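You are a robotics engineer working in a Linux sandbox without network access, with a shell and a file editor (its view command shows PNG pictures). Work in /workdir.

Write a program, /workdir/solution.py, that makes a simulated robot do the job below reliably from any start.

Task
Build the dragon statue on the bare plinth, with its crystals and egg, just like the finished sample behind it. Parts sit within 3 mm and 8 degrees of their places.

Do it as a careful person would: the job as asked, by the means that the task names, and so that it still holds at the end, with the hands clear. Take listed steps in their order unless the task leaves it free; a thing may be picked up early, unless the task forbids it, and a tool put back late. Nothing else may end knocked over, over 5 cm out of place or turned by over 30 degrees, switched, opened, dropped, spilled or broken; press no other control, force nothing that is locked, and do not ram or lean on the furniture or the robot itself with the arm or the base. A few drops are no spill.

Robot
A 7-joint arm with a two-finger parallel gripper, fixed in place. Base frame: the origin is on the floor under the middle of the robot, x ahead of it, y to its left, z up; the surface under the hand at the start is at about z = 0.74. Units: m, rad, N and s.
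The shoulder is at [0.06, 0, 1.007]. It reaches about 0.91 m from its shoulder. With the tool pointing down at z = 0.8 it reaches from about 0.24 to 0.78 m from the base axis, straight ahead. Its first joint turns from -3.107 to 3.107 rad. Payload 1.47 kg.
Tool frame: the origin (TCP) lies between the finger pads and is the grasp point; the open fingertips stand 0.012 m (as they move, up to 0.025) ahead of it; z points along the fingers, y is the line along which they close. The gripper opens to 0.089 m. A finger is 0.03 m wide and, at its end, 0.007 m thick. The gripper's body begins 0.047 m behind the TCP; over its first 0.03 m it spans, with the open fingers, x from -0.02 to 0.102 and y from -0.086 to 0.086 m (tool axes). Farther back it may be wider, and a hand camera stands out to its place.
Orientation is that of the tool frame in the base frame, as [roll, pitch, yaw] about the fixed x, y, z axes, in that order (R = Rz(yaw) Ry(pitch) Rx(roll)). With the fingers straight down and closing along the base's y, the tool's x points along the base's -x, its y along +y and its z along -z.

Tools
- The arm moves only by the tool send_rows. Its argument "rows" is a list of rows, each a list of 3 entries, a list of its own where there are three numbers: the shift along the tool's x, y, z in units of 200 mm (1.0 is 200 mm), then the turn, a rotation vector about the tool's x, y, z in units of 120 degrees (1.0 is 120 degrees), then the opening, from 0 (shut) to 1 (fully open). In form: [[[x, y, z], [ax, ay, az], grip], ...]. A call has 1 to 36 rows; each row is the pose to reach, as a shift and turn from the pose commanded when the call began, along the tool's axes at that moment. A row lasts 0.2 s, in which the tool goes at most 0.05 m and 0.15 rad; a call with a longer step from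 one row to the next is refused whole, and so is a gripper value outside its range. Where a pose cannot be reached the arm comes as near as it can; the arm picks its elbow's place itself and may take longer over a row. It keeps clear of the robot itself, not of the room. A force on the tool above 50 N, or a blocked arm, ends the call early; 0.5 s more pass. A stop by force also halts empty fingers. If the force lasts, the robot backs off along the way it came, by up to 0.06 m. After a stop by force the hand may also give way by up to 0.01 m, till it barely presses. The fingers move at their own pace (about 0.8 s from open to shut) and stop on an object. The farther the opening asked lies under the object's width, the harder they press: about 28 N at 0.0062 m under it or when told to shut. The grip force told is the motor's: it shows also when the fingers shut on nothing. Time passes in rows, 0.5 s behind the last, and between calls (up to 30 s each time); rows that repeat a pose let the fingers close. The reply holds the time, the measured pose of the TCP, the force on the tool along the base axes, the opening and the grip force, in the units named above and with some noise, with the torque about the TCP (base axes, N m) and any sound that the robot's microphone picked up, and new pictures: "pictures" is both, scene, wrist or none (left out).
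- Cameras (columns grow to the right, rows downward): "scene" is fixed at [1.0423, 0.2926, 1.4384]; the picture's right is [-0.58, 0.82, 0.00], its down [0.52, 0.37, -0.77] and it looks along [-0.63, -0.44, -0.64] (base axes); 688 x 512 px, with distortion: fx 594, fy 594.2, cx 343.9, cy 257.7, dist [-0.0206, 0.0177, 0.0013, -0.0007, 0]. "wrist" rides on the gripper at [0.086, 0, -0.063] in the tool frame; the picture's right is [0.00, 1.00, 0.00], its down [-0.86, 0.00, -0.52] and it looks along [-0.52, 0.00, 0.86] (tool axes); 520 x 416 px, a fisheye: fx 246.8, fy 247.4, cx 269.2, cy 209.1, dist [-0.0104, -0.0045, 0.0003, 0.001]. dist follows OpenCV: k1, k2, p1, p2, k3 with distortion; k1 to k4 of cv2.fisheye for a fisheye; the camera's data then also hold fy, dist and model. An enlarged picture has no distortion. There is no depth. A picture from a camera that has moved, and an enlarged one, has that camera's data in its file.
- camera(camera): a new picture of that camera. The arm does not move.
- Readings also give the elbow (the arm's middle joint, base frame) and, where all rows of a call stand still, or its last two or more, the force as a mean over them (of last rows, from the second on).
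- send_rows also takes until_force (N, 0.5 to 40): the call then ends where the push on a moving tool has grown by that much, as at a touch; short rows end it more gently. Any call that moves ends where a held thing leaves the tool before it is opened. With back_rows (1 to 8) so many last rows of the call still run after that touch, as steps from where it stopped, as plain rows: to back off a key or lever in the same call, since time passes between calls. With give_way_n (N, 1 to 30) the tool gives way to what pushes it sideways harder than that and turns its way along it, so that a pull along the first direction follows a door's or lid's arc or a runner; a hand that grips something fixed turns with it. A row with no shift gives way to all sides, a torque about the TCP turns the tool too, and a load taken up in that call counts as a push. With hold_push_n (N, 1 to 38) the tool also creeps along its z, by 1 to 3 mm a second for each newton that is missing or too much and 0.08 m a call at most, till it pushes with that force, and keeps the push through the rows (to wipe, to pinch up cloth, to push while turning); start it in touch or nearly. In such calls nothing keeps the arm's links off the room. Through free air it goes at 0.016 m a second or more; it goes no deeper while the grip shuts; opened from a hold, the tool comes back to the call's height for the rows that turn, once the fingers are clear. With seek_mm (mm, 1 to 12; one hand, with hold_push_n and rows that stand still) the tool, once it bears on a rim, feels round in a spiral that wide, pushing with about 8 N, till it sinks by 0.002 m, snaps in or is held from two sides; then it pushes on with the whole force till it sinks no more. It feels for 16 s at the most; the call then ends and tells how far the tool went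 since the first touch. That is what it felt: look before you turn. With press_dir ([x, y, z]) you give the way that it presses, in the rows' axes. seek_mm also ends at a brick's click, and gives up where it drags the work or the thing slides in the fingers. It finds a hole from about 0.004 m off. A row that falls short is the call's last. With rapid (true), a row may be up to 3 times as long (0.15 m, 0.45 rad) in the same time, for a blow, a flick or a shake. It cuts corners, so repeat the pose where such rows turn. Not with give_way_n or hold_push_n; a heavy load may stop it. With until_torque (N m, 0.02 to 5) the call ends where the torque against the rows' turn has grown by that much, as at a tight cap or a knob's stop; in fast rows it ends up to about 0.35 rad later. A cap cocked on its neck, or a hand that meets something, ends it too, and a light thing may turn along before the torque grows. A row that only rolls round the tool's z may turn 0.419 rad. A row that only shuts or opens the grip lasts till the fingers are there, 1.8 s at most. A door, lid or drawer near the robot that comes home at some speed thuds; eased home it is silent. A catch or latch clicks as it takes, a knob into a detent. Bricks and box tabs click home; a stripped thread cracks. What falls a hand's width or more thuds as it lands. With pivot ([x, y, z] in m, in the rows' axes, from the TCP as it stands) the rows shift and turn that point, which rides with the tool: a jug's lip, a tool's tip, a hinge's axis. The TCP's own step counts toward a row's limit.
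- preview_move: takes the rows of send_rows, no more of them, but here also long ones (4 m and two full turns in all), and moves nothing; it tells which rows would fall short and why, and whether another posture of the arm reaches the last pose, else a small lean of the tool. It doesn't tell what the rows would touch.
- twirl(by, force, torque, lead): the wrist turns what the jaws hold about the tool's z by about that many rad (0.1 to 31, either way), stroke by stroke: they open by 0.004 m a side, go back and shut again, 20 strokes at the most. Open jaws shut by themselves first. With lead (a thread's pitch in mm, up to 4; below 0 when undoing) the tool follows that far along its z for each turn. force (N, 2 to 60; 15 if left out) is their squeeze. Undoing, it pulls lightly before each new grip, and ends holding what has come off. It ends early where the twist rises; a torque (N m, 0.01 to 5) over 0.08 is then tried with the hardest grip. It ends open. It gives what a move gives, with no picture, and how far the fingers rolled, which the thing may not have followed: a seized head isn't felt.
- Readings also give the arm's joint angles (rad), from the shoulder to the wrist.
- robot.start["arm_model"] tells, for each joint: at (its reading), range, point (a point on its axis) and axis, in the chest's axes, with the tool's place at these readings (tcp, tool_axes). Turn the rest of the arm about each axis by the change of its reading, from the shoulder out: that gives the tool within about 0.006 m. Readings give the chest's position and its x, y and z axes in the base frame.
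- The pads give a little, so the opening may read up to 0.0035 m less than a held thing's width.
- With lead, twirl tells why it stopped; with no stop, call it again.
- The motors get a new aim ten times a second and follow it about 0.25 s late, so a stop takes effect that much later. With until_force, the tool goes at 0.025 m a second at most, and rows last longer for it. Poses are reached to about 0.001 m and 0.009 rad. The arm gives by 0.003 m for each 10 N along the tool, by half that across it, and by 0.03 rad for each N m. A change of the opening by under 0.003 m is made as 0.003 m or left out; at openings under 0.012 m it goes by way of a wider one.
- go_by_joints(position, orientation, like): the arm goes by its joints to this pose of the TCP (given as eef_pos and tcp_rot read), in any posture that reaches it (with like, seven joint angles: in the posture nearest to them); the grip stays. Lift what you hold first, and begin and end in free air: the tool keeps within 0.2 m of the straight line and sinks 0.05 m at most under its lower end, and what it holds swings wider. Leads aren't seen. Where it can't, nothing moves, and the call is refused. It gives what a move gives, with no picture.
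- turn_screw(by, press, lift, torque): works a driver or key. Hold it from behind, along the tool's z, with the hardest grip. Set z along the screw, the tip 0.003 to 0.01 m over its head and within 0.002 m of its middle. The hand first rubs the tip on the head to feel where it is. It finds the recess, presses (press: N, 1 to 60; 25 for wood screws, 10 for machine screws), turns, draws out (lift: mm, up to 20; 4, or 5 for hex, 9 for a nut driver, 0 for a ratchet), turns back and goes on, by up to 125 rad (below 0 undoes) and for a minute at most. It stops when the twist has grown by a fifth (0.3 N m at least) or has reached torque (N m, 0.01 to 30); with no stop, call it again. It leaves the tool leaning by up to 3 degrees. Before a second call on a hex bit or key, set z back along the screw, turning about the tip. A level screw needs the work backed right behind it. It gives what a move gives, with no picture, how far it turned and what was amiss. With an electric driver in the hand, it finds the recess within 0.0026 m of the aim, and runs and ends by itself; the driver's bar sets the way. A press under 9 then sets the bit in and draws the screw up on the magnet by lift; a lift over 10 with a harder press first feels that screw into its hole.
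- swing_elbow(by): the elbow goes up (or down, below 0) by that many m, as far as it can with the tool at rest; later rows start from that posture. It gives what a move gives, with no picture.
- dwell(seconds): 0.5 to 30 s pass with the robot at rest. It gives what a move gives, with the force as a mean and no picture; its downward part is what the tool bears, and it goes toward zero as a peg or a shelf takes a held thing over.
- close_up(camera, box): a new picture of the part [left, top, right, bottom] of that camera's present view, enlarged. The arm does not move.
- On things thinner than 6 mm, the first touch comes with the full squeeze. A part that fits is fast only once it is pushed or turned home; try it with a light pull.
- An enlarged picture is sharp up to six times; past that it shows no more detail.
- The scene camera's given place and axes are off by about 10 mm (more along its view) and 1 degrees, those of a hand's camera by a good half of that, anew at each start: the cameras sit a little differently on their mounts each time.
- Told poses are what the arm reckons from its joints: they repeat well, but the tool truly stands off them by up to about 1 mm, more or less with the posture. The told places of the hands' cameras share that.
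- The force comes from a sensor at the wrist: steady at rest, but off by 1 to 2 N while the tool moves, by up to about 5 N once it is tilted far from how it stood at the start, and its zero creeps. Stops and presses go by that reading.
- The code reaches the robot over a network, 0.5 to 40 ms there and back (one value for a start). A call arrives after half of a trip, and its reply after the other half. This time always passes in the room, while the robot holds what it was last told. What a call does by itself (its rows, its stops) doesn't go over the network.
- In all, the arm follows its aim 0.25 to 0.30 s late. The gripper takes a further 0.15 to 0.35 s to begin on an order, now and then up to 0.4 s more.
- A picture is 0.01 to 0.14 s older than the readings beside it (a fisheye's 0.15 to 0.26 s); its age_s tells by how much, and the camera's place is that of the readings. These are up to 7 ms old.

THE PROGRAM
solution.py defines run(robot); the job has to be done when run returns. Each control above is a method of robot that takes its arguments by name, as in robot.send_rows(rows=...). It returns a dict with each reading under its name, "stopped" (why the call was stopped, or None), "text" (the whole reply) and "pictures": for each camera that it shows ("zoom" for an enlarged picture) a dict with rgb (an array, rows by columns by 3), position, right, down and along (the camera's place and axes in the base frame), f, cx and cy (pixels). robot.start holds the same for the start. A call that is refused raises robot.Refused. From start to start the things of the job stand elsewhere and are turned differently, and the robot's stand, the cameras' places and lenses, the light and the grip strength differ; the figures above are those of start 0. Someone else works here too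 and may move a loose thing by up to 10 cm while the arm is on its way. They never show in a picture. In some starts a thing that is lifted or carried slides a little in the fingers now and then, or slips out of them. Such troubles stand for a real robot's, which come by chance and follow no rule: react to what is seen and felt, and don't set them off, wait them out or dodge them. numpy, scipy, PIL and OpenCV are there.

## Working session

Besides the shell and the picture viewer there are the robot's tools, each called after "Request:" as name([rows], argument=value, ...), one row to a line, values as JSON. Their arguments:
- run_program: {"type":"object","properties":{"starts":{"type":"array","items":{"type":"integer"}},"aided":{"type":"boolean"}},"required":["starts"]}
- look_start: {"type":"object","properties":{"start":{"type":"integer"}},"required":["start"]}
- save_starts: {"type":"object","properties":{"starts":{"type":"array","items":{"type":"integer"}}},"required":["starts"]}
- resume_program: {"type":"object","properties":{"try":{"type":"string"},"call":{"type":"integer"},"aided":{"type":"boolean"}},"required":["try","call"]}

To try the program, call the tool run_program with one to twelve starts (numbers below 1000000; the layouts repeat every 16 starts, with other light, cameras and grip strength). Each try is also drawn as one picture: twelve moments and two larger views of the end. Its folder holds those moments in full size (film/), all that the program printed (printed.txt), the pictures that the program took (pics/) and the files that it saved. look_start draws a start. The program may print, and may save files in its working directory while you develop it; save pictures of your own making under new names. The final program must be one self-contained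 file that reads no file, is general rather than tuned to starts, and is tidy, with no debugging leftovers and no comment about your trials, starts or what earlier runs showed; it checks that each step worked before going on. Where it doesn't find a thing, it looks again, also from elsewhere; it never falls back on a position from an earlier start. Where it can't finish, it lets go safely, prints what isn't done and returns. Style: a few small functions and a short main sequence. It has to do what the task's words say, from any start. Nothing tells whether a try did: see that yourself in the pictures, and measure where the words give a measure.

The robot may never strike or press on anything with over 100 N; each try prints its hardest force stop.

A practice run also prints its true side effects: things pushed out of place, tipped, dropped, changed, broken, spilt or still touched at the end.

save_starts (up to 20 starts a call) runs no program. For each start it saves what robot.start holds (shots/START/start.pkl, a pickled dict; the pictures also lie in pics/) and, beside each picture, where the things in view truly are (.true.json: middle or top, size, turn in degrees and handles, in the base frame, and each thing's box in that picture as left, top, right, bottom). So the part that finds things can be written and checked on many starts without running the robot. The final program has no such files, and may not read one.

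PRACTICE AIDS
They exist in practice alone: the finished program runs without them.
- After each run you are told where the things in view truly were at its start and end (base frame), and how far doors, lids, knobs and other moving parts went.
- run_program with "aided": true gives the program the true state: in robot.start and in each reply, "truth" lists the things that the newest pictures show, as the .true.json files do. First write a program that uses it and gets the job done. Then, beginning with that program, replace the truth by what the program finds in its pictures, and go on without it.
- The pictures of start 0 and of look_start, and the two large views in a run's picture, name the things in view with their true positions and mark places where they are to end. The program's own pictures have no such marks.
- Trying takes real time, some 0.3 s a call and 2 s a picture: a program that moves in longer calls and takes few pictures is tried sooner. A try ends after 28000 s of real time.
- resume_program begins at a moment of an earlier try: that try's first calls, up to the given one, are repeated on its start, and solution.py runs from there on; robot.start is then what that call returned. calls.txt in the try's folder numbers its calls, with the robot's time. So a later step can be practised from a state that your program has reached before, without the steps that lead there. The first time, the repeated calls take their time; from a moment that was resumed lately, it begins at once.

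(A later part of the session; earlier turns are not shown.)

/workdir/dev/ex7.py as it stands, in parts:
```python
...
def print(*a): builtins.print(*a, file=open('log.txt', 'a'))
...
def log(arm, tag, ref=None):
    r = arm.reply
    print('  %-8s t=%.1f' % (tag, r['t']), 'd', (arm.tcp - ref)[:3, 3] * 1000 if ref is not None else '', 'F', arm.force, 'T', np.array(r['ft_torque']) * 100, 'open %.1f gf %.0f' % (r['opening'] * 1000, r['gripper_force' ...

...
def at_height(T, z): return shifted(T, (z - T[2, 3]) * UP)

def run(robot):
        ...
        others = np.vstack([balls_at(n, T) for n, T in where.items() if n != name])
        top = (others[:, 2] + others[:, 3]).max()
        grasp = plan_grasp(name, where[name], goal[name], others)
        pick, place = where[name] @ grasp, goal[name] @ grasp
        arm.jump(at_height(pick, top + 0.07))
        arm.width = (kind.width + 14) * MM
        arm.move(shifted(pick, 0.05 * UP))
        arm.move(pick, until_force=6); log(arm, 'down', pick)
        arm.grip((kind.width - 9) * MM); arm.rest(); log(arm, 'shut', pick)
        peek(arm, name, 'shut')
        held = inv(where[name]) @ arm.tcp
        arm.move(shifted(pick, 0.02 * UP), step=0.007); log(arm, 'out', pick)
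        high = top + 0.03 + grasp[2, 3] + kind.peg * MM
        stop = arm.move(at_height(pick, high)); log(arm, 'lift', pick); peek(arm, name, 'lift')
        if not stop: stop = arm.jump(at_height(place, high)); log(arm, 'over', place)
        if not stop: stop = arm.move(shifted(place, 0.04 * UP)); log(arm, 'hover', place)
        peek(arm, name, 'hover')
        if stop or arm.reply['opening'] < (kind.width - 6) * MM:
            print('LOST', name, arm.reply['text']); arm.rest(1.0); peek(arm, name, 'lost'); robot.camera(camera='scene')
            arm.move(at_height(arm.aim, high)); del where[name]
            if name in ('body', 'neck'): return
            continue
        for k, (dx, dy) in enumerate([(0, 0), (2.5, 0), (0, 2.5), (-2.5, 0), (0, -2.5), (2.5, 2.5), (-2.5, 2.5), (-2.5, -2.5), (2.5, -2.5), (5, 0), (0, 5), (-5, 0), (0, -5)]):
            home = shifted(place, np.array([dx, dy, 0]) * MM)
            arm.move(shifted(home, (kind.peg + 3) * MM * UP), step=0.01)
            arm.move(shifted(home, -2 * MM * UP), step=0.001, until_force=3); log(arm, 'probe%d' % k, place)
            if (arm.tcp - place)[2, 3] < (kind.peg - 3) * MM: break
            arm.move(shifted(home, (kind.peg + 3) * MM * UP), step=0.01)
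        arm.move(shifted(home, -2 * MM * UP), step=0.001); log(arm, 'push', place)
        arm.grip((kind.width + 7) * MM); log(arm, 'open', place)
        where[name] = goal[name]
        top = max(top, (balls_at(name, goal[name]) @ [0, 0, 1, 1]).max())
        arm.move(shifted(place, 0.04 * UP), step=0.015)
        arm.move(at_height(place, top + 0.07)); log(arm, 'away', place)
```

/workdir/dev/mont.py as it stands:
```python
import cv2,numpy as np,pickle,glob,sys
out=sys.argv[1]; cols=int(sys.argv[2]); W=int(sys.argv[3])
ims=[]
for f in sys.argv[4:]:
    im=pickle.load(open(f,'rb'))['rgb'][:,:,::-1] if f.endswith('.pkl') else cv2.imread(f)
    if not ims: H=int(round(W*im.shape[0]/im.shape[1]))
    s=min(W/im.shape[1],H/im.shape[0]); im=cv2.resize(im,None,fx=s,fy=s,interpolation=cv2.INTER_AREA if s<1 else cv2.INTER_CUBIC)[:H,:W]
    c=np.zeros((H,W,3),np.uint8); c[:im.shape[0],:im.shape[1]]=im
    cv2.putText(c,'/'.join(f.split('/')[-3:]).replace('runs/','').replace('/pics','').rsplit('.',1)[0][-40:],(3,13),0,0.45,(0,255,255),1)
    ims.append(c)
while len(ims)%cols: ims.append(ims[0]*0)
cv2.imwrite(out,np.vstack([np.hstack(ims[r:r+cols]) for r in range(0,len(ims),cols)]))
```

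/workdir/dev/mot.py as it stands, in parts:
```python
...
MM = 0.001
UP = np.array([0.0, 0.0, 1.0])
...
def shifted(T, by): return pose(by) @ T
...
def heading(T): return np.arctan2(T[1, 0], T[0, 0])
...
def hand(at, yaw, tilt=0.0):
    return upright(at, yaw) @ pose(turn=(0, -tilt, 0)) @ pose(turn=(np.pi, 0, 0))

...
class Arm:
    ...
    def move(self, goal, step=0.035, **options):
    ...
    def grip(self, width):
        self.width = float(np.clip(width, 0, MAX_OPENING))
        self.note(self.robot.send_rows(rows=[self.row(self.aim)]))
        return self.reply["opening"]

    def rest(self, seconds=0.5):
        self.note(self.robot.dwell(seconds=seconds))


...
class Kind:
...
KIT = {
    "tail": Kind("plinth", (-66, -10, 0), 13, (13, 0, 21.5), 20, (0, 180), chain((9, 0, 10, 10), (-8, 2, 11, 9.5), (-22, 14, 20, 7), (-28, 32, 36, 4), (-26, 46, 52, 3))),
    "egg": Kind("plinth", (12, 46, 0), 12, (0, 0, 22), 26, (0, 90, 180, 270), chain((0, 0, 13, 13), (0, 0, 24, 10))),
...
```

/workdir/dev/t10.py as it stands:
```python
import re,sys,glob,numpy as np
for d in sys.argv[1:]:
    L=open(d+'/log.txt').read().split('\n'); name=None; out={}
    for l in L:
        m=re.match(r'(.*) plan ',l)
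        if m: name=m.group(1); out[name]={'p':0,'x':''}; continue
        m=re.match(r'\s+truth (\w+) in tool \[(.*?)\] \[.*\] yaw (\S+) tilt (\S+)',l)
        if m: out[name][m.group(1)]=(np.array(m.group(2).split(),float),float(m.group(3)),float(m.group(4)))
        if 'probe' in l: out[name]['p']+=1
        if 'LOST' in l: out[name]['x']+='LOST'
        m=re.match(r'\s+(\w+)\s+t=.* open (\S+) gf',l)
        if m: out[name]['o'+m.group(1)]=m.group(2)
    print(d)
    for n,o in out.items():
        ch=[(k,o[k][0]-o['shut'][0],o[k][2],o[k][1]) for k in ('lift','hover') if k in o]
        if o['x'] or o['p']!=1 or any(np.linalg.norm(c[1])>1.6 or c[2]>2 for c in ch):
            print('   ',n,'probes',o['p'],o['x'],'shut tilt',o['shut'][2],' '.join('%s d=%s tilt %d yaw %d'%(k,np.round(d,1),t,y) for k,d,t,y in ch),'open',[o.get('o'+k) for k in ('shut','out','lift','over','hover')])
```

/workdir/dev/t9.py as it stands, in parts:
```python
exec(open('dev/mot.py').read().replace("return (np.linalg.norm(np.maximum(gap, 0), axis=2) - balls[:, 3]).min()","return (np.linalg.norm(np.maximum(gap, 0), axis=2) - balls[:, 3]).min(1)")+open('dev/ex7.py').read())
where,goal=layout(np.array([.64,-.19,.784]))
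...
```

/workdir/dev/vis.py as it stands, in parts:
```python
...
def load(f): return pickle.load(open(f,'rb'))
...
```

View /workdir/v/a.png

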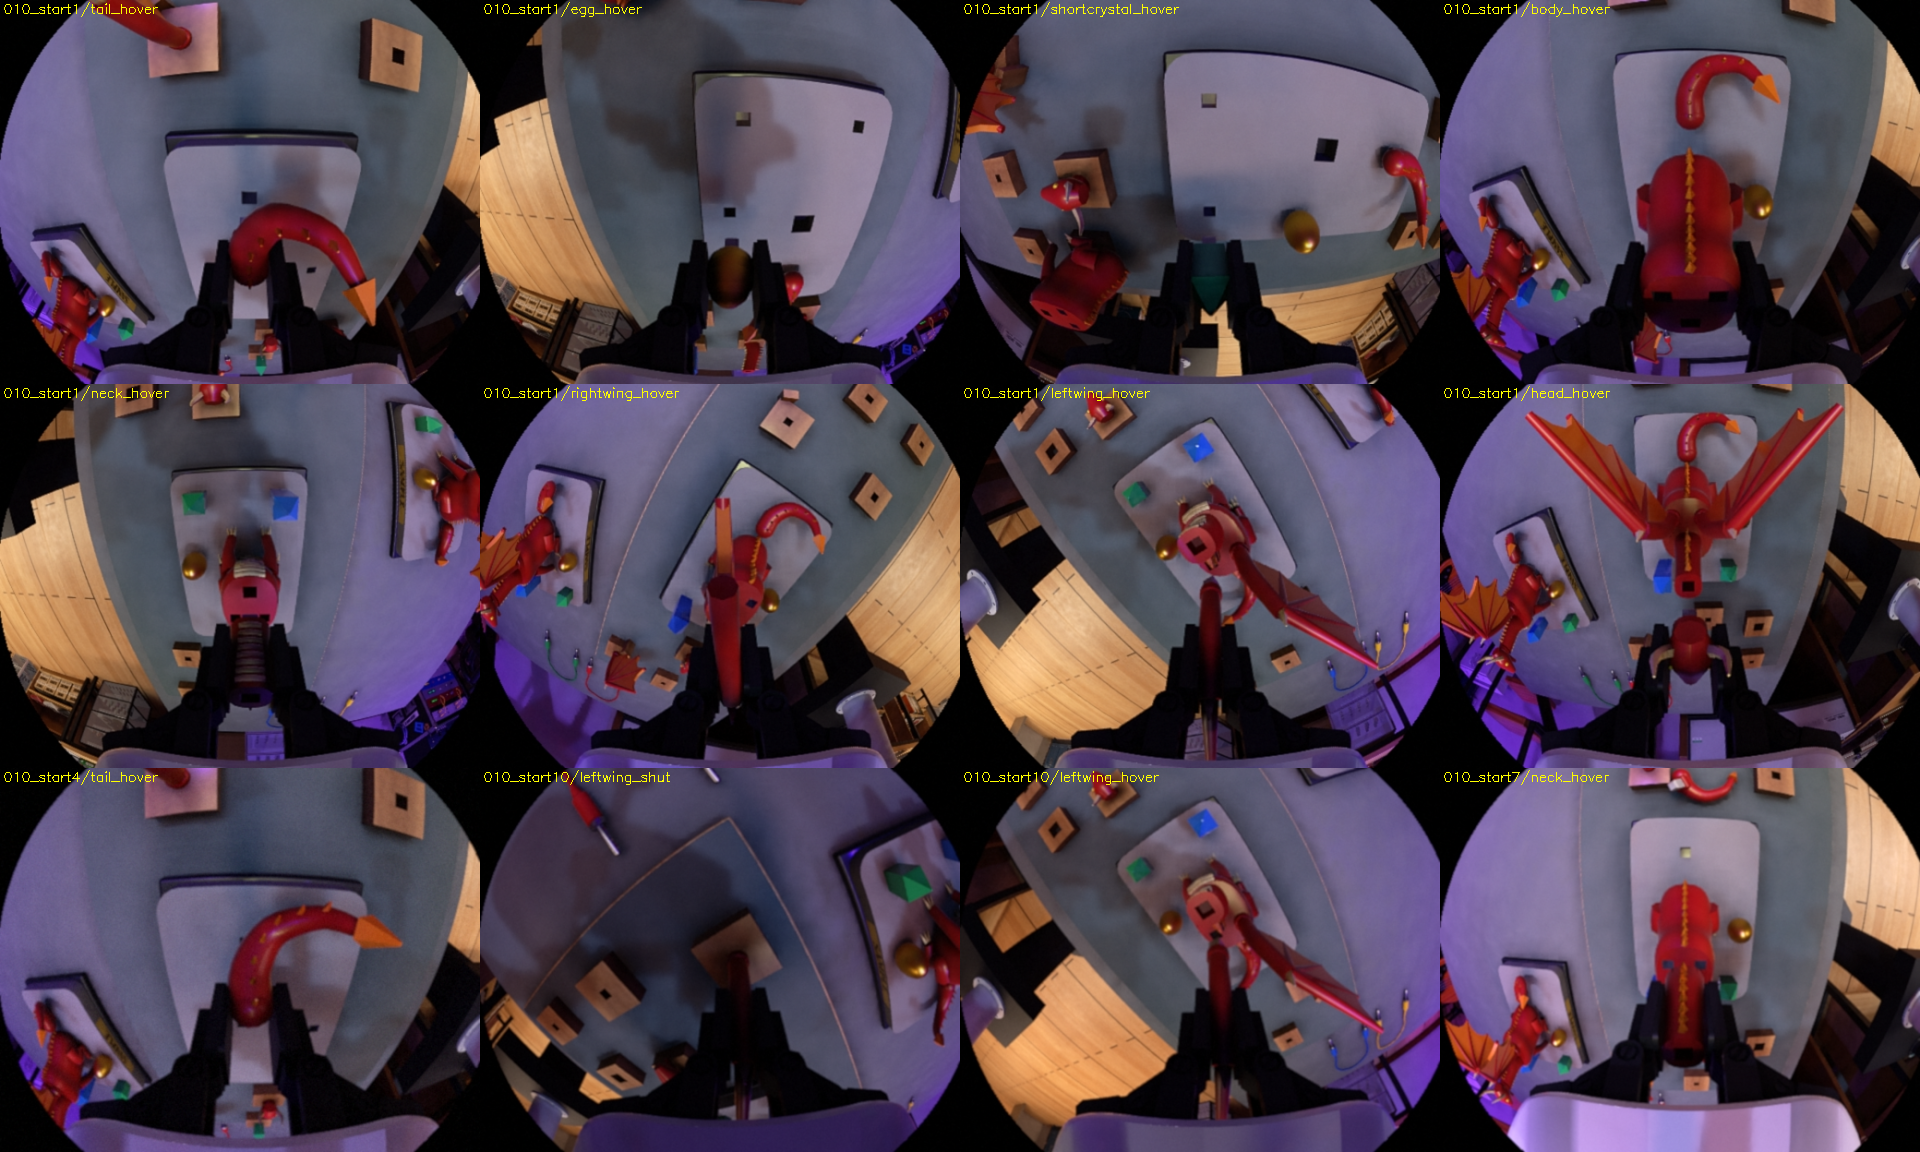

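```bash
cd /workdir; python3 dev/mont.py v/a.png 4 440 $(for s in $(seq 0 15); do echo shots/$s/pics/000_scene.png; done); python3 - <<'EOF'
import pickle,numpy as np
np.set_printoptions(precision=2,suppress=True)
for s in range(16):
    st=pickle.load(open(f'/workdir/shots/{s}/start.pkl','rb')); p=st['pictures']['scene']; w=st['pictures']['wrist']
    print(s,np.array(p['position']),np.array(p['along']),round(p['f']),p['rgb'].shape,p.get('model'),'| wrist',round(w['f']),w['rgb'].shape,w.get('model'),np.array(st['eef_pos']))
print(p.keys())
EOF
```

```text
0 [1.04 0.29 1.44] [-0.63 -0.44 -0.64] 594 (512, 688, 3) radial | wrist 247 (416, 520, 3) fisheye [ 0.41 -0.22  1.04]
1 [ 0.7  -0.66  1.59] [-0.29  0.51 -0.81] 513 (512, 688, 3) radial | wrist 247 (416, 520, 3) fisheye [ 0.39 -0.07  1.07]
2 [ 0.94 -0.49  1.6 ] [-0.48  0.35 -0.81] 500 (512, 688, 3) radial | wrist 247 (416, 520, 3) fisheye [ 0.43 -0.11  1.03]
3 [0.68 0.44 1.55] [-0.32 -0.56 -0.77] 521 (512, 688, 3) radial | wrist 247 (416, 520, 3) fisheye [ 0.45 -0.24  1.07]
4 [0.14 0.45 1.49] [ 0.33 -0.63 -0.7 ] 646 (512, 688, 3) radial | wrist 247 (416, 520, 3) fisheye [ 0.39 -0.25  1.05]
5 [0.44 0.54 1.4 ] [ 0.09 -0.81 -0.58] 587 (512, 688, 3) radial | wrist 247 (416, 520, 3) fisheye [ 0.45 -0.29  1.01]
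6 [0.91 0.08 1.61] [-0.53 -0.25 -0.81] 583 (512, 688, 3) radial | wrist 247 (416, 520, 3) fisheye [0.45 0.2  1.  ]
7 [ 0.74 -0.74  1.51] [-0.3   0.62 -0.73] 523 (512, 688, 3) radial | wrist 247 (416, 520, 3) fisheye [0.42 0.13 1.02]
8 [0.73 0.41 1.52] [-0.32 -0.61 -0.72] 551 (512, 688, 3) radial | wrist 247 (416, 520, 3) fisheye [ 0.42 -0.06  1.01]
9 [ 0.07 -0.74  1.34] [ 0.57  0.66 -0.49] 629 (512, 688, 3) radial | wrist 247 (416, 520, 3) fisheye [ 0.25 -0.26  1.08]
10 [ 0.7  -0.58  1.62] [-0.24  0.48 -0.84] 514 (512, 688, 3) radial | wrist 247 (416, 520, 3) fisheye [0.43 0.   1.09]
11 [0.84 0.27 1.56] [-0.47 -0.45 -0.76] 577 (512, 688, 3) radial | wrist 247 (416, 520, 3) fisheye [ 0.42 -0.01  1.03]
12 [ 0.27 -0.65  1.57] [ 0.35  0.57 -0.75] 549 (512, 688, 3) radial | wrist 247 (416, 520, 3) fisheye [0.36 0.15 1.1 ]
13 [0.89 0.19 1.61] [-0.46 -0.36 -0.81] 557 (512, 688, 3) radial | wrist 247 (416, 520, 3) fisheye [ 0.42 -0.19  1.11]
14 [ 0.8  -0.64  1.55] [-0.31  0.56 -0.77] 508 (512, 688, 3) radial | wrist 247 (416, 520, 3) fisheye [ 0.4  -0.35  1.06]
15 [ 1.09 -0.42  1.38] [-0.78  0.27 -0.57] 639 (512, 688, 3) radial | wrist 247 (416, 520, 3) fisheye [0.41 0.09 1.05]
dict_keys(['position', 'right', 'down', 'along', 'f', 'cx', 'cy', 'fy', 'dist', 'model', 'age_s', 'rgb'])
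```

View /workdir/v/a.png

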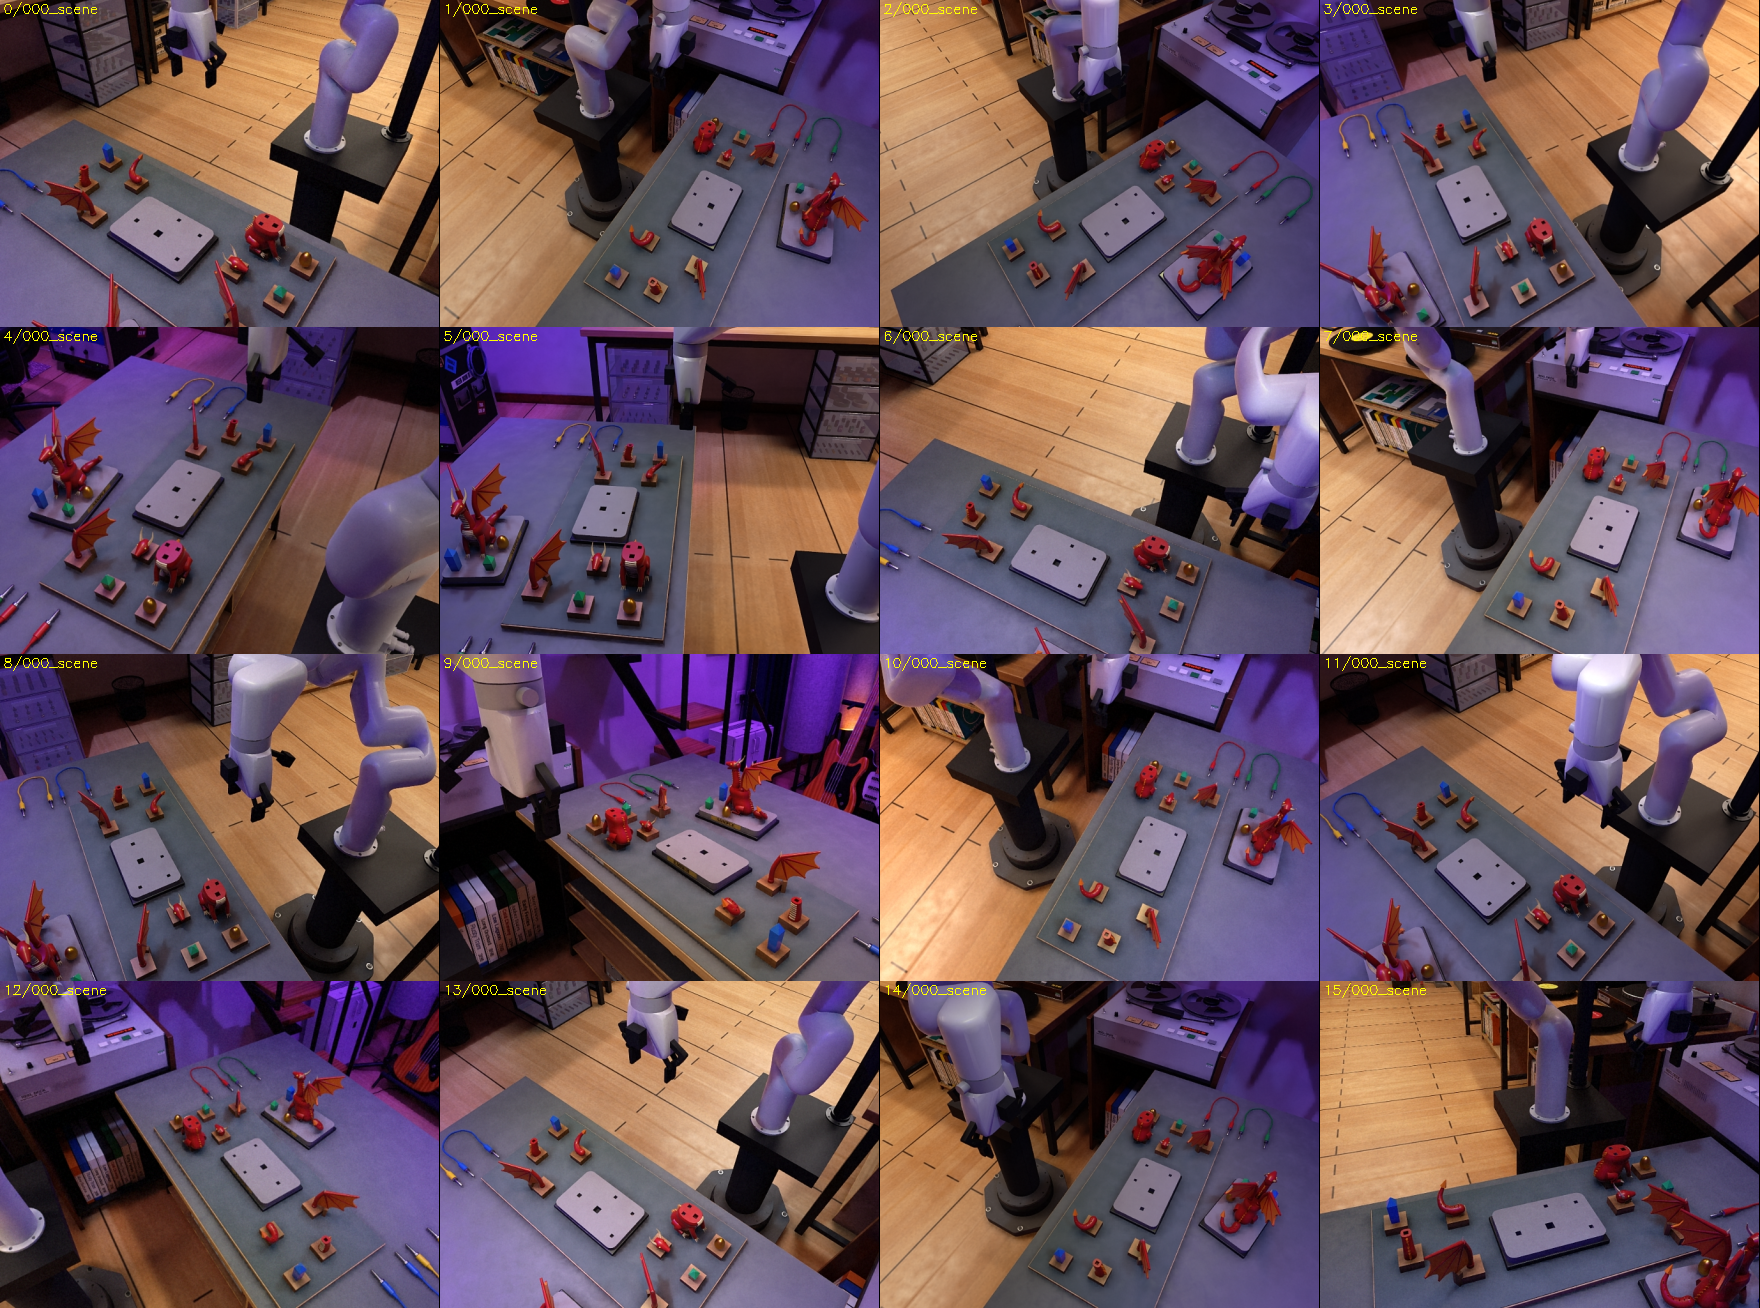

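```bash
cd /workdir; python3 - <<'EOF'
s=open('dev/ex7.py').read()
a=s.index("        for k, (dx, dy) in enumerate"); b=s.index("        arm.move(shifted(home, -2 * MM * UP), step=0.001); log(arm, 'push'")
s=s[:a]+'''        ex = place[:3, 0] * [1, 1, 0]; ex /= np.linalg.norm(ex); ey = np.cross(UP, ex)
        ok = False
        for k, (dx, dy) in enumerate([(0, 0), (2.5, 0), (-2.5, 0), (5, 0), (-5, 0), (0, 2.5), (0, -2.5), (7.5, 0), (-7.5, 0)]):
            home = shifted(place, (dx * ex + dy * ey) * MM)
            arm.move(shifted(home, (kind.peg + 6) * MM * UP), step=0.01)
            arm.move(shifted(home, -2 * MM * UP), step=0.001, until_force=3); log(arm, 'probe%d' % k, place)
            if (arm.tcp - place)[2, 3] > 1.5 * MM:
                arm.move(shifted(home, -3 * MM * UP), step=0.001, until_force=7); log(arm, ' firm', place)
            if (arm.tcp - place)[2, 3] > (kind.peg - 4) * MM and k == 0:
                base = shifted(arm.aim, -1.5 * MM * UP)
                arm.move(base); arm.rest(); log(arm, ' static', place)
                for d in ((1, 0), (0, 1), (-1, 0), (0, -1)):
                    arm.move(shifted(base, (d[0] * ex + d[1] * ey) * MM)); log(arm, ' wig', place)
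                arm.move(shifted(home, -3 * MM * UP), step=0.001, until_force=4); log(arm, ' again', place)
            if (arm.tcp - place)[2, 3] < (kind.peg - 4) * MM: ok = True; break
            arm.move(shifted(home, (kind.peg + 6) * MM * UP), step=0.01)
        if not ok:
            print('FAILED', name); arm.move(at_height(place, high)); arm.move(at_height(hand((0.42, -0.2, 0), heading(place)), high)); arm.grip(0.08); del where[name]
            if name in ('body', 'neck'): return
            continue
        home = shifted(arm.aim, 0 * UP)
'''+s[b:]
s=s.replace("arm.grip((kind.width - 9) * MM)","arm.grip(0)")
open('dev/ex7.py','w').write(s)
s=open('dev/mot.py').read()
s=s.replace('Kind("plinth", (-66, -10, 0), 13,','Kind("plinth", (-66, -10, 0), 14.5,')
open('dev/mot.py','w').write(s)
s=open('dev/t10.py').read()
s=s.replace("if 'LOST' in l: out[name]['x']+='LOST'","for w in ('LOST','FAILED','firm','static'):\n            if w in l and w not in out[name]['x']: out[name]['x']+=w+' '").replace("or c[2]>2 ","")
open('dev/t10.py','w').write(s)
EOF
cat dev/mot.py dev/ex7.py > solution.py
```

```text
(no output)
```

Request:
run_program(starts=[16,17,18,19,20,21,22,23,12,13,14,15], aided=true)

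```text
start 16: the program ran to its end; ended at 296 s after 202 calls; force stops 0; side effects: dr tail on the floor; picture: runs/011_start16/film.png
truly, at the start (base frame, m): dragon body middle [0.535, 0.062, 0.803], turned -90.0 degrees; dragon tail middle [0.533, -0.319, 0.793], turned -90.0 degrees; tall crystal middle [0.53, -0.43, 0.799], turned -90.0 degrees; short crystal middle [0.63, 0.15, 0.788], turned -90.0 degrees; dragon egg middle [0.53, 0.155, 0.785], turned -90.0 degrees; right dragon wing middle [0.711, -0.346, 0.817], turned -90.0 degrees; left dragon wing middle [0.714, 0.084, 0.817], turned -90.0 degrees; dragon neck middle [0.628, -0.41, 0.792], turned 0.0 degrees; dragon head middle [0.62, 0.045, 0.79], turned -90.0 degrees; red patch plug middle [0.702, 0.264, 0.747], turned 180.0 degrees; bare dragon plinth middle [0.64, -0.14, 0.77], turned -90.0 degrees; figurine board middle [0.62, -0.14, 0.764], turned -90.0 degrees; reel deck rewind button middle [0.44, 0.525, 0.894], slid to -0.0 (shut 0.0, open 0.002); reel deck wind button middle [0.482, 0.525, 0.894], slid to -0.0 (shut 0.0, open 0.002); reel deck play button middle [0.524, 0.525, 0.894], slid to -0.0 (shut 0.0, open 0.002); reel deck stop button middle [0.566, 0.525, 0.894], slid to -0.0 (shut 0.0, open 0.002)
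truly, at the end (base frame, m): dragon body middle [0.65, -0.138, 0.813], turned -90.0 degrees; tall crystal middle [0.678, -0.062, 0.809], turned -90.0 degrees; short crystal middle [0.602, -0.062, 0.798], turned -90.0 degrees; dragon egg middle [0.594, -0.128, 0.795], turned -91.0 degrees; right dragon wing middle [0.687, -0.184, 0.899], turned -90.0 degrees; left dragon wing middle [0.614, -0.184, 0.899], turned -90.0 degrees; dragon neck middle [0.65, -0.118, 0.876], turned -90.0 degrees; dragon head middle [0.65, -0.106, 0.924], turned -90.0 degrees; bare dragon plinth middle [0.64, -0.14, 0.77], turned -90.0 degrees; figurine board middle [0.62, -0.14, 0.764], turned -90.0 degrees; sample dragon statue middle [0.908, 0.025, 0.841], turned -105.0 degrees
truly, parts that move: reel deck rewind button slides from 0 (shut) to 2 (open) mm: -0 at the start, -0 to -0 on the way, -0 at the end; reel deck wind button slides from 0 (shut) to 2 (open) mm: -0 at the start, -0 to -0 on the way, -0 at the end; reel deck play button slides from 0 (shut) to 2 (open) mm: -0 at the start, -0 to -0 on the way, -0 at the end; reel deck stop button slides from 0 (shut) to 2 (open) mm: -0 at the start, -0 to -0 on the way, -0 at the end

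start 17: the program ran to its end; ended at 249 s after 163 calls; force stops 0; side effects: none; picture: runs/011_start17/film.png
truly, at the start (base frame, m): dragon body middle [0.485, 0.012, 0.803], turned -90.0 degrees; dragon tail middle [0.483, -0.369, 0.793], turned -90.0 degrees; tall crystal middle [0.48, -0.48, 0.799], turned -90.0 degrees; short crystal middle [0.58, 0.1, 0.788], turned -90.0 degrees; dragon egg middle [0.48, 0.105, 0.785], turned -90.0 degrees; right dragon wing middle [0.662, -0.396, 0.817], turned -90.0 degrees; left dragon wing middle [0.663, 0.034, 0.817], turned -90.0 degrees; dragon neck middle [0.578, -0.46, 0.792], turned 0.0 degrees; dragon head middle [0.57, -0.004, 0.79], turned -90.0 degrees; bare dragon plinth middle [0.59, -0.19, 0.77], turned -90.0 degrees; figurine board middle [0.57, -0.19, 0.764], turned -90.0 degrees
truly, at the end (base frame, m): dragon body middle [0.6, -0.188, 0.813], turned -90.0 degrees; dragon tail middle [0.584, -0.266, 0.803], turned -88.0 degrees; tall crystal middle [0.628, -0.112, 0.809], turned -90.0 degrees; short crystal middle [0.552, -0.112, 0.798], turned -90.0 degrees; dragon egg middle [0.544, -0.178, 0.795], turned -90.0 degrees; right dragon wing middle [0.637, -0.234, 0.899], turned -90.0 degrees; left dragon wing middle [0.564, -0.234, 0.899], turned -90.0 degrees; dragon neck middle [0.6, -0.167, 0.876], turned -90.0 degrees; dragon head middle [0.6, -0.156, 0.924], turned -90.0 degrees; bare dragon plinth middle [0.59, -0.19, 0.77], turned -90.0 degrees; figurine board middle [0.57, -0.19, 0.764], turned -90.0 degrees; sample dragon statue middle [0.853, -0.076, 0.841], turned -80.0 degrees

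start 18: the program ran to its end; ended at 246 s after 163 calls; force stops 0; side effects: none; picture: runs/011_start18/film.png
truly, at the start (base frame, m): dragon body middle [0.535, 0.012, 0.803], turned -90.0 degrees; dragon tail middle [0.533, -0.369, 0.793], turned -90.0 degrees; tall crystal middle [0.53, -0.48, 0.799], turned -90.0 degrees; short crystal middle [0.63, 0.1, 0.788], turned -90.0 degrees; dragon egg middle [0.53, 0.105, 0.785], turned -90.0 degrees; right dragon wing middle [0.711, -0.396, 0.817], turned -90.0 degrees; left dragon wing middle [0.713, 0.034, 0.817], turned -90.0 degrees; dragon neck middle [0.628, -0.46, 0.792], turned 0.0 degrees; dragon head middle [0.62, -0.005, 0.79], turned -90.0 degrees; bare dragon plinth middle [0.64, -0.19, 0.77], turned -90.0 degrees; figurine board middle [0.62, -0.19, 0.764], turned -90.0 degrees
truly, at the end (base frame, m): dragon body middle [0.65, -0.188, 0.813], turned -90.0 degrees; dragon tail middle [0.634, -0.266, 0.803], turned -89.0 degrees; tall crystal middle [0.678, -0.112, 0.809], turned -90.0 degrees; short crystal middle [0.602, -0.112, 0.798], turned -90.0 degrees; dragon egg middle [0.594, -0.178, 0.795], turned -90.0 degrees; right dragon wing middle [0.686, -0.234, 0.899], turned -90.0 degrees; left dragon wing middle [0.614, -0.234, 0.899], turned -90.0 degrees; dragon neck middle [0.65, -0.167, 0.876], turned -91.0 degrees; dragon head middle [0.65, -0.156, 0.924], turned -90.0 degrees; bare dragon plinth middle [0.64, -0.19, 0.77], turned -90.0 degrees; figurine board middle [0.62, -0.19, 0.764], turned -90.0 degrees; sample dragon statue middle [0.88, -0.1, 0.841], turned -90.0 degrees

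start 19: the program ran to its end; ended at 239 s after 163 calls; force stops 0; side effects: none; picture: runs/011_start19/film.png
truly, at the start (base frame, m): dragon body middle [0.485, 0.112, 0.803], turned -90.0 degrees; dragon tail middle [0.483, -0.269, 0.793], turned -90.0 degrees; tall crystal middle [0.48, -0.38, 0.799], turned -90.0 degrees; short crystal middle [0.58, 0.2, 0.788], turned -90.0 degrees; dragon egg middle [0.48, 0.205, 0.785], turned -90.0 degrees; right dragon wing middle [0.661, -0.296, 0.817], turned -90.0 degrees; left dragon wing middle [0.664, 0.134, 0.817], turned -90.0 degrees; dragon neck middle [0.578, -0.36, 0.792], turned 0.0 degrees; dragon head middle [0.57, 0.095, 0.79], turned -90.0 degrees; bare dragon plinth middle [0.59, -0.09, 0.77], turned -90.0 degrees; figurine board middle [0.57, -0.09, 0.764], turned -90.0 degrees
truly, at the end (base frame, m): dragon body middle [0.6, -0.088, 0.813], turned -90.0 degrees; dragon tail middle [0.584, -0.166, 0.803], turned -88.0 degrees; tall crystal middle [0.628, -0.012, 0.809], turned -90.0 degrees; short crystal middle [0.552, -0.012, 0.798], turned -90.0 degrees; dragon egg middle [0.544, -0.078, 0.795], turned -90.0 degrees; right dragon wing middle [0.636, -0.134, 0.899], turned -90.0 degrees; left dragon wing middle [0.564, -0.134, 0.899], turned -90.0 degrees; dragon neck middle [0.6, -0.067, 0.876], turned -90.0 degrees; dragon head middle [0.6, -0.056, 0.924], turned -90.0 degrees; bare dragon plinth middle [0.59, -0.09, 0.77], turned -90.0 degrees; figurine board middle [0.57, -0.09, 0.764], turned -90.0 degrees; sample dragon statue middle [0.847, 0.069, 0.841], turned -81.0 degrees

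start 20: the program ran to its end; ended at 247 s after 164 calls; force stops 0; side effects: none; picture: runs/011_start20/film.png
truly, at the start (base frame, m): dragon body middle [0.435, 0.062, 0.803], turned -90.0 degrees; dragon tail middle [0.433, -0.319, 0.793], turned -90.0 degrees; tall crystal middle [0.43, -0.43, 0.799], turned -90.0 degrees; short crystal middle [0.53, 0.15, 0.788], turned -90.0 degrees; dragon egg middle [0.43, 0.155, 0.785], turned -90.0 degrees; right dragon wing middle [0.611, -0.346, 0.817], turned -90.0 degrees; left dragon wing middle [0.614, 0.084, 0.817], turned -90.0 degrees; dragon neck middle [0.528, -0.41, 0.792], turned 0.0 degrees; dragon head middle [0.52, 0.046, 0.79], turned -90.0 degrees; bare dragon plinth middle [0.54, -0.14, 0.77], turned -90.0 degrees; figurine board middle [0.52, -0.14, 0.764], turned -90.0 degrees
truly, at the end (base frame, m): dragon body middle [0.55, -0.138, 0.813], turned -91.0 degrees; dragon tail middle [0.533, -0.216, 0.803], turned -90.0 degrees; tall crystal middle [0.578, -0.062, 0.809], turned -90.0 degrees; short crystal middle [0.502, -0.062, 0.798], turned -90.0 degrees; dragon egg middle [0.494, -0.128, 0.795], turned -90.0 degrees; right dragon wing middle [0.586, -0.184, 0.899], turned -91.0 degrees; left dragon wing middle [0.513, -0.183, 0.899], turned -91.0 degrees; dragon neck middle [0.55, -0.117, 0.876], turned -90.0 degrees; dragon head middle [0.55, -0.106, 0.924], turned -90.0 degrees; bare dragon plinth middle [0.54, -0.14, 0.77], turned -90.0 degrees; figurine board middle [0.52, -0.14, 0.764], turned -90.0 degrees; sample dragon statue middle [0.786, -0.042, 0.841], turned -84.0 degrees

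start 21: the program ran to its end; ended at 213 s after 160 calls; force stops 0; side effects: dr body on the floor; picture: runs/011_start21/film.png
truly, at the start (base frame, m): dragon body middle [0.535, 0.012, 0.803], turned -90.0 degrees; dragon tail middle [0.533, -0.369, 0.793], turned -90.0 degrees; tall crystal middle [0.53, -0.48, 0.799], turned -90.0 degrees; short crystal middle [0.63, 0.1, 0.788], turned -90.0 degrees; dragon egg middle [0.53, 0.105, 0.785], turned -90.0 degrees; right dragon wing middle [0.711, -0.396, 0.817], turned -90.0 degrees; left dragon wing middle [0.713, 0.034, 0.817], turned -90.0 degrees; dragon neck middle [0.628, -0.46, 0.792], turned 0.0 degrees; dragon head middle [0.62, -0.005, 0.79], turned -90.0 degrees; reel deck rewind button middle [0.44, 0.475, 0.894], slid to -0.0 (shut 0.0, open 0.002); reel deck wind button middle [0.482, 0.475, 0.894], slid to -0.0 (shut 0.0, open 0.002); reel deck play button middle [0.524, 0.475, 0.894], slid to -0.0 (shut 0.0, open 0.002); reel deck stop button middle [0.566, 0.475, 0.894], slid to -0.0 (shut 0.0, open 0.002); reel deck zero button middle [0.608, 0.475, 0.894], slid to -0.0 (shut 0.0, open 0.002); reel deck speed knob middle [0.195, 0.475, 0.9], turned to 0.0 degrees (shut 0.0, open 60.0); red patch plug middle [0.702, 0.214, 0.747], turned 180.0 degrees
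truly, at the end (base frame, m): dragon body middle [0.123, -0.417, 0.059], turned -138.0 degrees; dragon tail middle [0.745, -0.146, 0.769], turned -26.0 degrees; tall crystal middle [0.678, -0.112, 0.809], turned -90.0 degrees; short crystal middle [0.602, -0.112, 0.798], turned -90.0 degrees; dragon egg middle [0.594, -0.178, 0.795], turned -90.0 degrees; right dragon wing middle [0.712, -0.396, 0.817], turned -90.0 degrees; left dragon wing middle [0.713, 0.033, 0.817], turned -90.0 degrees; dragon neck middle [0.628, -0.46, 0.792], turned 0.0 degrees; dragon head middle [0.62, -0.005, 0.79], turned -90.0 degrees; bare dragon plinth middle [0.64, -0.19, 0.77], turned -90.0 degrees; figurine board middle [0.62, -0.19, 0.764], turned -90.0 degrees
truly, parts that move: reel deck rewind button slides from 0 (shut) to 2 (open) mm: -0 at the start, -0 to -0 on the way, -0 at the end; reel deck wind button slides from 0 (shut) to 2 (open) mm: -0 at the start, -0 to -0 on the way, -0 at the end; reel deck play button slides from 0 (shut) to 2 (open) mm: -0 at the start, -0 to -0 on the way, -0 at the end; reel deck stop button slides from 0 (shut) to 2 (open) mm: -0 at the start, -0 to -0 on the way, -0 at the end; reel deck zero button slides from 0 (shut) to 2 (open) mm: -0 at the start, -0 to -0 on the way, -0 at the end; reel deck speed knob turns from 0 (shut) to 60 (open) degrees: 0 at the start, 0 to 0 on the way, 0 at the end

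start 22: the program ran to its end; ended at 254 s after 163 calls; force stops 0; side effects: none; picture: runs/011_start22/film.png
truly, at the start (base frame, m): dragon body middle [0.485, 0.012, 0.803], turned -90.0 degrees; dragon tail middle [0.483, -0.369, 0.793], turned -90.0 degrees; tall crystal middle [0.48, -0.48, 0.799], turned -90.0 degrees; short crystal middle [0.58, 0.1, 0.788], turned -90.0 degrees; dragon egg middle [0.48, 0.105, 0.785], turned -90.0 degrees; right dragon wing middle [0.661, -0.396, 0.817], turned -90.0 degrees; left dragon wing middle [0.663, 0.034, 0.817], turned -90.0 degrees; dragon neck middle [0.578, -0.46, 0.792], turned 0.0 degrees; dragon head middle [0.57, -0.005, 0.79], turned -90.0 degrees; bare dragon plinth middle [0.59, -0.19, 0.77], turned -90.0 degrees; figurine board middle [0.57, -0.19, 0.764], turned -90.0 degrees
truly, at the end (base frame, m): dragon body middle [0.6, -0.188, 0.813], turned -90.0 degrees; dragon tail middle [0.584, -0.266, 0.803], turned -87.0 degrees; tall crystal middle [0.628, -0.112, 0.809], turned -90.0 degrees; short crystal middle [0.552, -0.112, 0.798], turned -90.0 degrees; dragon egg middle [0.544, -0.178, 0.795], turned -90.0 degrees; right dragon wing middle [0.636, -0.234, 0.899], turned -90.0 degrees; left dragon wing middle [0.564, -0.234, 0.899], turned -90.0 degrees; dragon neck middle [0.6, -0.167, 0.876], turned -90.0 degrees; dragon head middle [0.6, -0.156, 0.924], turned -89.0 degrees; bare dragon plinth middle [0.59, -0.19, 0.77], turned -90.0 degrees; figurine board middle [0.57, -0.19, 0.764], turned -90.0 degrees; sample dragon statue middle [0.836, -0.032, 0.841], turned -92.0 degrees

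start 23: the program ran to its end; ended at 237 s after 162 calls; force stops 0; side effects: none; picture: runs/011_start23/film.png
truly, at the start (base frame, m): dragon body middle [0.535, 0.012, 0.803], turned -90.0 degrees; dragon tail middle [0.533, -0.369, 0.793], turned -90.0 degrees; tall crystal middle [0.53, -0.48, 0.799], turned -90.0 degrees; short crystal middle [0.63, 0.1, 0.788], turned -90.0 degrees; dragon egg middle [0.53, 0.105, 0.785], turned -90.0 degrees; right dragon wing middle [0.712, -0.396, 0.817], turned -90.0 degrees; left dragon wing middle [0.713, 0.034, 0.817], turned -90.0 degrees; dragon neck middle [0.628, -0.46, 0.792], turned 0.0 degrees; dragon head middle [0.62, -0.004, 0.79], turned -90.0 degrees; bare dragon plinth middle [0.64, -0.19, 0.77], turned -90.0 degrees; figurine board middle [0.62, -0.19, 0.764], turned -90.0 degrees
truly, at the end (base frame, m): dragon body middle [0.65, -0.188, 0.813], turned -90.0 degrees; dragon tail middle [0.634, -0.266, 0.803], turned -87.0 degrees; tall crystal middle [0.678, -0.112, 0.809], turned -90.0 degrees; short crystal middle [0.602, -0.112, 0.798], turned -90.0 degrees; dragon egg middle [0.594, -0.178, 0.795], turned -90.0 degrees; right dragon wing middle [0.686, -0.234, 0.899], turned -90.0 degrees; left dragon wing middle [0.614, -0.234, 0.899], turned -90.0 degrees; dragon neck middle [0.65, -0.167, 0.876], turned -90.0 degrees; dragon head middle [0.649, -0.156, 0.924], turned -90.0 degrees; bare dragon plinth middle [0.64, -0.19, 0.77], turned -90.0 degrees; figurine board middle [0.62, -0.19, 0.764], turned -90.0 degrees; sample dragon statue middle [0.901, -0.017, 0.841], turned -93.0 degrees

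start 12: the program ran to its end; ended at 248 s after 162 calls; force stops 0; side effects: none; picture: runs/011_start12/film.png
truly, at the start (base frame, m): dragon body middle [0.585, 0.012, 0.803], turned -90.0 degrees; dragon tail middle [0.583, -0.369, 0.793], turned -90.0 degrees; tall crystal middle [0.58, -0.48, 0.799], turned -90.0 degrees; short crystal middle [0.68, 0.1, 0.788], turned -90.0 degrees; dragon egg middle [0.58, 0.105, 0.785], turned -90.0 degrees; right dragon wing middle [0.761, -0.396, 0.817], turned -90.0 degrees; left dragon wing middle [0.763, 0.034, 0.817], turned -90.0 degrees; dragon neck middle [0.678, -0.46, 0.792], turned 0.0 degrees; dragon head middle [0.67, -0.005, 0.79], turned -90.0 degrees; reel deck speed knob middle [0.245, 0.475, 0.9], turned to 0.0 degrees (shut 0.0, open 60.0); reel deck rewind button middle [0.49, 0.475, 0.894], slid to -0.0 (shut 0.0, open 0.002); reel deck power switch middle [0.185, 0.475, 0.903], turned to -0.0 degrees (shut 0.0, open 44.0); reel deck wind button middle [0.532, 0.475, 0.894], slid to -0.0 (shut 0.0, open 0.002); reel deck play button middle [0.574, 0.475, 0.894], slid to -0.0 (shut 0.0, open 0.002)
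truly, at the end (base frame, m): dragon body middle [0.7, -0.188, 0.813], turned -90.0 degrees; dragon tail middle [0.684, -0.266, 0.803], turned -88.0 degrees; tall crystal middle [0.728, -0.112, 0.809], turned -90.0 degrees; short crystal middle [0.652, -0.112, 0.798], turned -90.0 degrees; dragon egg middle [0.644, -0.178, 0.795], turned -90.0 degrees; right dragon wing middle [0.736, -0.234, 0.899], turned -90.0 degrees; left dragon wing middle [0.664, -0.234, 0.899], turned -90.0 degrees; dragon neck middle [0.7, -0.168, 0.876], turned -90.0 degrees; dragon head middle [0.7, -0.156, 0.924], turned -90.0 degrees; bare dragon plinth middle [0.69, -0.19, 0.77], turned -90.0 degrees; figurine board middle [0.67, -0.19, 0.764], turned -90.0 degrees; sample dragon statue middle [0.936, -0.071, 0.841], turned -81.0 degrees
truly, parts that move: reel deck speed knob turns from 0 (shut) to 60 (open) degrees: 0 at the start, 0 to 0 on the way, 0 at the end; reel deck rewind button slides from 0 (shut) to 2 (open) mm: -0 at the start, -0 to -0 on the way, -0 at the end; reel deck power switch turns from 0 (shut) to 44 (open) degrees: -0 at the start, -0 to -0 on the way, -0 at the end; reel deck wind button slides from 0 (shut) to 2 (open) mm: -0 at the start, -0 to -0 on the way, -0 at the end; reel deck play button slides from 0 (shut) to 2 (open) mm: -0 at the start, -0 to -0 on the way, -0 at the end; reel deck stop button slides from 0 (shut) to 2 (open) mm: -0 at the start, -0 to -0 on the way, -0 at the end

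start 13: the program ran to its end; ended at 184 s after 130 calls; force stops 0; side effects: dr tail on the floor; dr body is still touched; picture: runs/011_start13/film.png
truly, at the start (base frame, m): dragon body middle [0.535, 0.012, 0.803], turned -90.0 degrees; dragon tail middle [0.533, -0.369, 0.793], turned -90.0 degrees; tall crystal middle [0.53, -0.48, 0.799], turned -90.0 degrees; short crystal middle [0.63, 0.1, 0.788], turned -90.0 degrees; dragon egg middle [0.53, 0.105, 0.785], turned -90.0 degrees; right dragon wing middle [0.712, -0.396, 0.817], turned -90.0 degrees; left dragon wing middle [0.713, 0.034, 0.817], turned -90.0 degrees; dragon neck middle [0.628, -0.46, 0.792], turned 0.0 degrees; dragon head middle [0.62, -0.004, 0.79], turned -90.0 degrees; bare dragon plinth middle [0.64, -0.19, 0.77], turned -90.0 degrees; figurine board middle [0.62, -0.19, 0.764], turned -90.0 degrees
truly, at the end (base frame, m): dragon body middle [0.649, -0.186, 0.926], turned -90.0 degrees; tall crystal middle [0.679, -0.112, 0.809], turned -90.0 degrees; short crystal middle [0.602, -0.112, 0.798], turned -90.0 degrees; dragon egg middle [0.594, -0.178, 0.795], turned -90.0 degrees; right dragon wing middle [0.712, -0.396, 0.817], turned -90.0 degrees; left dragon wing middle [0.713, 0.034, 0.817], turned -90.0 degrees; dragon neck middle [0.628, -0.46, 0.792], turned 0.0 degrees; dragon head middle [0.62, -0.004, 0.79], turned -90.0 degrees; bare dragon plinth middle [0.64, -0.19, 0.77], turned -90.0 degrees; figurine board middle [0.62, -0.19, 0.764], turned -90.0 degrees; sample dragon statue middle [0.906, -0.017, 0.841], turned -88.0 degrees

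start 14: the program ran to its end; ended at 232 s after 162 calls; force stops 0; side effects: none; picture: runs/011_start14/film.png
truly, at the start (base frame, m): dragon body middle [0.585, 0.062, 0.803], turned -90.0 degrees; dragon tail middle [0.583, -0.319, 0.793], turned -90.0 degrees; tall crystal middle [0.58, -0.43, 0.799], turned -90.0 degrees; short crystal middle [0.68, 0.15, 0.788], turned -90.0 degrees; dragon egg middle [0.58, 0.155, 0.785], turned -90.0 degrees; right dragon wing middle [0.761, -0.346, 0.817], turned -90.0 degrees; left dragon wing middle [0.764, 0.084, 0.817], turned -90.0 degrees; dragon neck middle [0.678, -0.41, 0.792], turned 0.0 degrees; dragon head middle [0.67, 0.045, 0.79], turned -90.0 degrees
truly, at the end (base frame, m): dragon body middle [0.7, -0.138, 0.813], turned -90.0 degrees; dragon tail middle [0.684, -0.216, 0.803], turned -88.0 degrees; tall crystal middle [0.728, -0.062, 0.809], turned -90.0 degrees; short crystal middle [0.652, -0.062, 0.798], turned -90.0 degrees; dragon egg middle [0.644, -0.128, 0.795], turned -90.0 degrees; right dragon wing middle [0.737, -0.184, 0.899], turned -90.0 degrees; left dragon wing middle [0.664, -0.184, 0.899], turned -90.0 degrees; dragon neck middle [0.7, -0.117, 0.876], turned -89.0 degrees; dragon head middle [0.7, -0.106, 0.924], turned -90.0 degrees; bare dragon plinth middle [0.69, -0.14, 0.77], turned -90.0 degrees; figurine board middle [0.67, -0.14, 0.764], turned -90.0 degrees; sample dragon statue middle [0.949, -0.07, 0.841], turned -105.0 degrees
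truly, parts that move: reel deck play button slides from 0 (shut) to 2 (open) mm: -0 at the start, -0 to -0 on the way, -0 at the end; reel deck stop button slides from 0 (shut) to 2 (open) mm: -0 at the start, -0 to -0 on the way, -0 at the end

start 15: the program ran to its end; ended at 247 s after 162 calls; force stops 0; side effects: none; picture: runs/011_start15/film.png
truly, at the start (base frame, m): dragon body middle [0.435, 0.012, 0.803], turned -90.0 degrees; dragon tail middle [0.433, -0.369, 0.793], turned -90.0 degrees; tall crystal middle [0.43, -0.48, 0.799], turned -90.0 degrees; short crystal middle [0.53, 0.1, 0.788], turned -90.0 degrees; dragon egg middle [0.43, 0.105, 0.785], turned -90.0 degrees; right dragon wing middle [0.611, -0.396, 0.817], turned -90.0 degrees; left dragon wing middle [0.613, 0.034, 0.817], turned -90.0 degrees; dragon neck middle [0.528, -0.46, 0.792], turned 0.0 degrees; dragon head middle [0.52, -0.004, 0.79], turned -90.0 degrees; red patch plug middle [0.602, 0.214, 0.747], turned 180.0 degrees; bare dragon plinth middle [0.54, -0.19, 0.77], turned -90.0 degrees; reel deck play button middle [0.424, 0.475, 0.894], slid to -0.0 (shut 0.0, open 0.002); reel deck wind button middle [0.382, 0.475, 0.894], slid to -0.0 (shut 0.0, open 0.002); reel deck stop button middle [0.466, 0.475, 0.894], slid to -0.0 (shut 0.0, open 0.002); figurine board middle [0.52, -0.19, 0.764], turned -90.0 degrees; reel deck rewind button middle [0.34, 0.475, 0.894], slid to -0.0 (shut 0.0, open 0.002)
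truly, at the end (base frame, m): dragon body middle [0.55, -0.188, 0.813], turned -90.0 degrees; dragon tail middle [0.534, -0.266, 0.803], turned -88.0 degrees; tall crystal middle [0.578, -0.112, 0.809], turned -90.0 degrees; short crystal middle [0.502, -0.112, 0.798], turned -90.0 degrees; dragon egg middle [0.494, -0.178, 0.795], turned -90.0 degrees; right dragon wing middle [0.586, -0.234, 0.899], turned -90.0 degrees; left dragon wing middle [0.514, -0.234, 0.899], turned -90.0 degrees; dragon neck middle [0.55, -0.168, 0.876], turned -90.0 degrees; dragon head middle [0.55, -0.156, 0.924], turned -90.0 degrees; bare dragon plinth middle [0.54, -0.19, 0.77], turned -90.0 degrees; figurine board middle [0.52, -0.19, 0.764], turned -90.0 degrees; sample dragon statue middle [0.782, 0.028, 0.841], turned -95.0 degrees
truly, parts that move: reel deck play button slides from 0 (shut) to 2 (open) mm: -0 at the start, -0 to -0 on the way, -0 at the end; reel deck wind button slides from 0 (shut) to 2 (open) mm: -0 at the start, -0 to -0 on the way, -0 at the end; reel deck stop button slides from 0 (shut) to 2 (open) mm: -0 at the start, -0 to -0 on the way, -0 at the end; reel deck rewind button slides from 0 (shut) to 2 (open) mm: -0 at the start, -0 to -0 on the way, -0 at the end
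```

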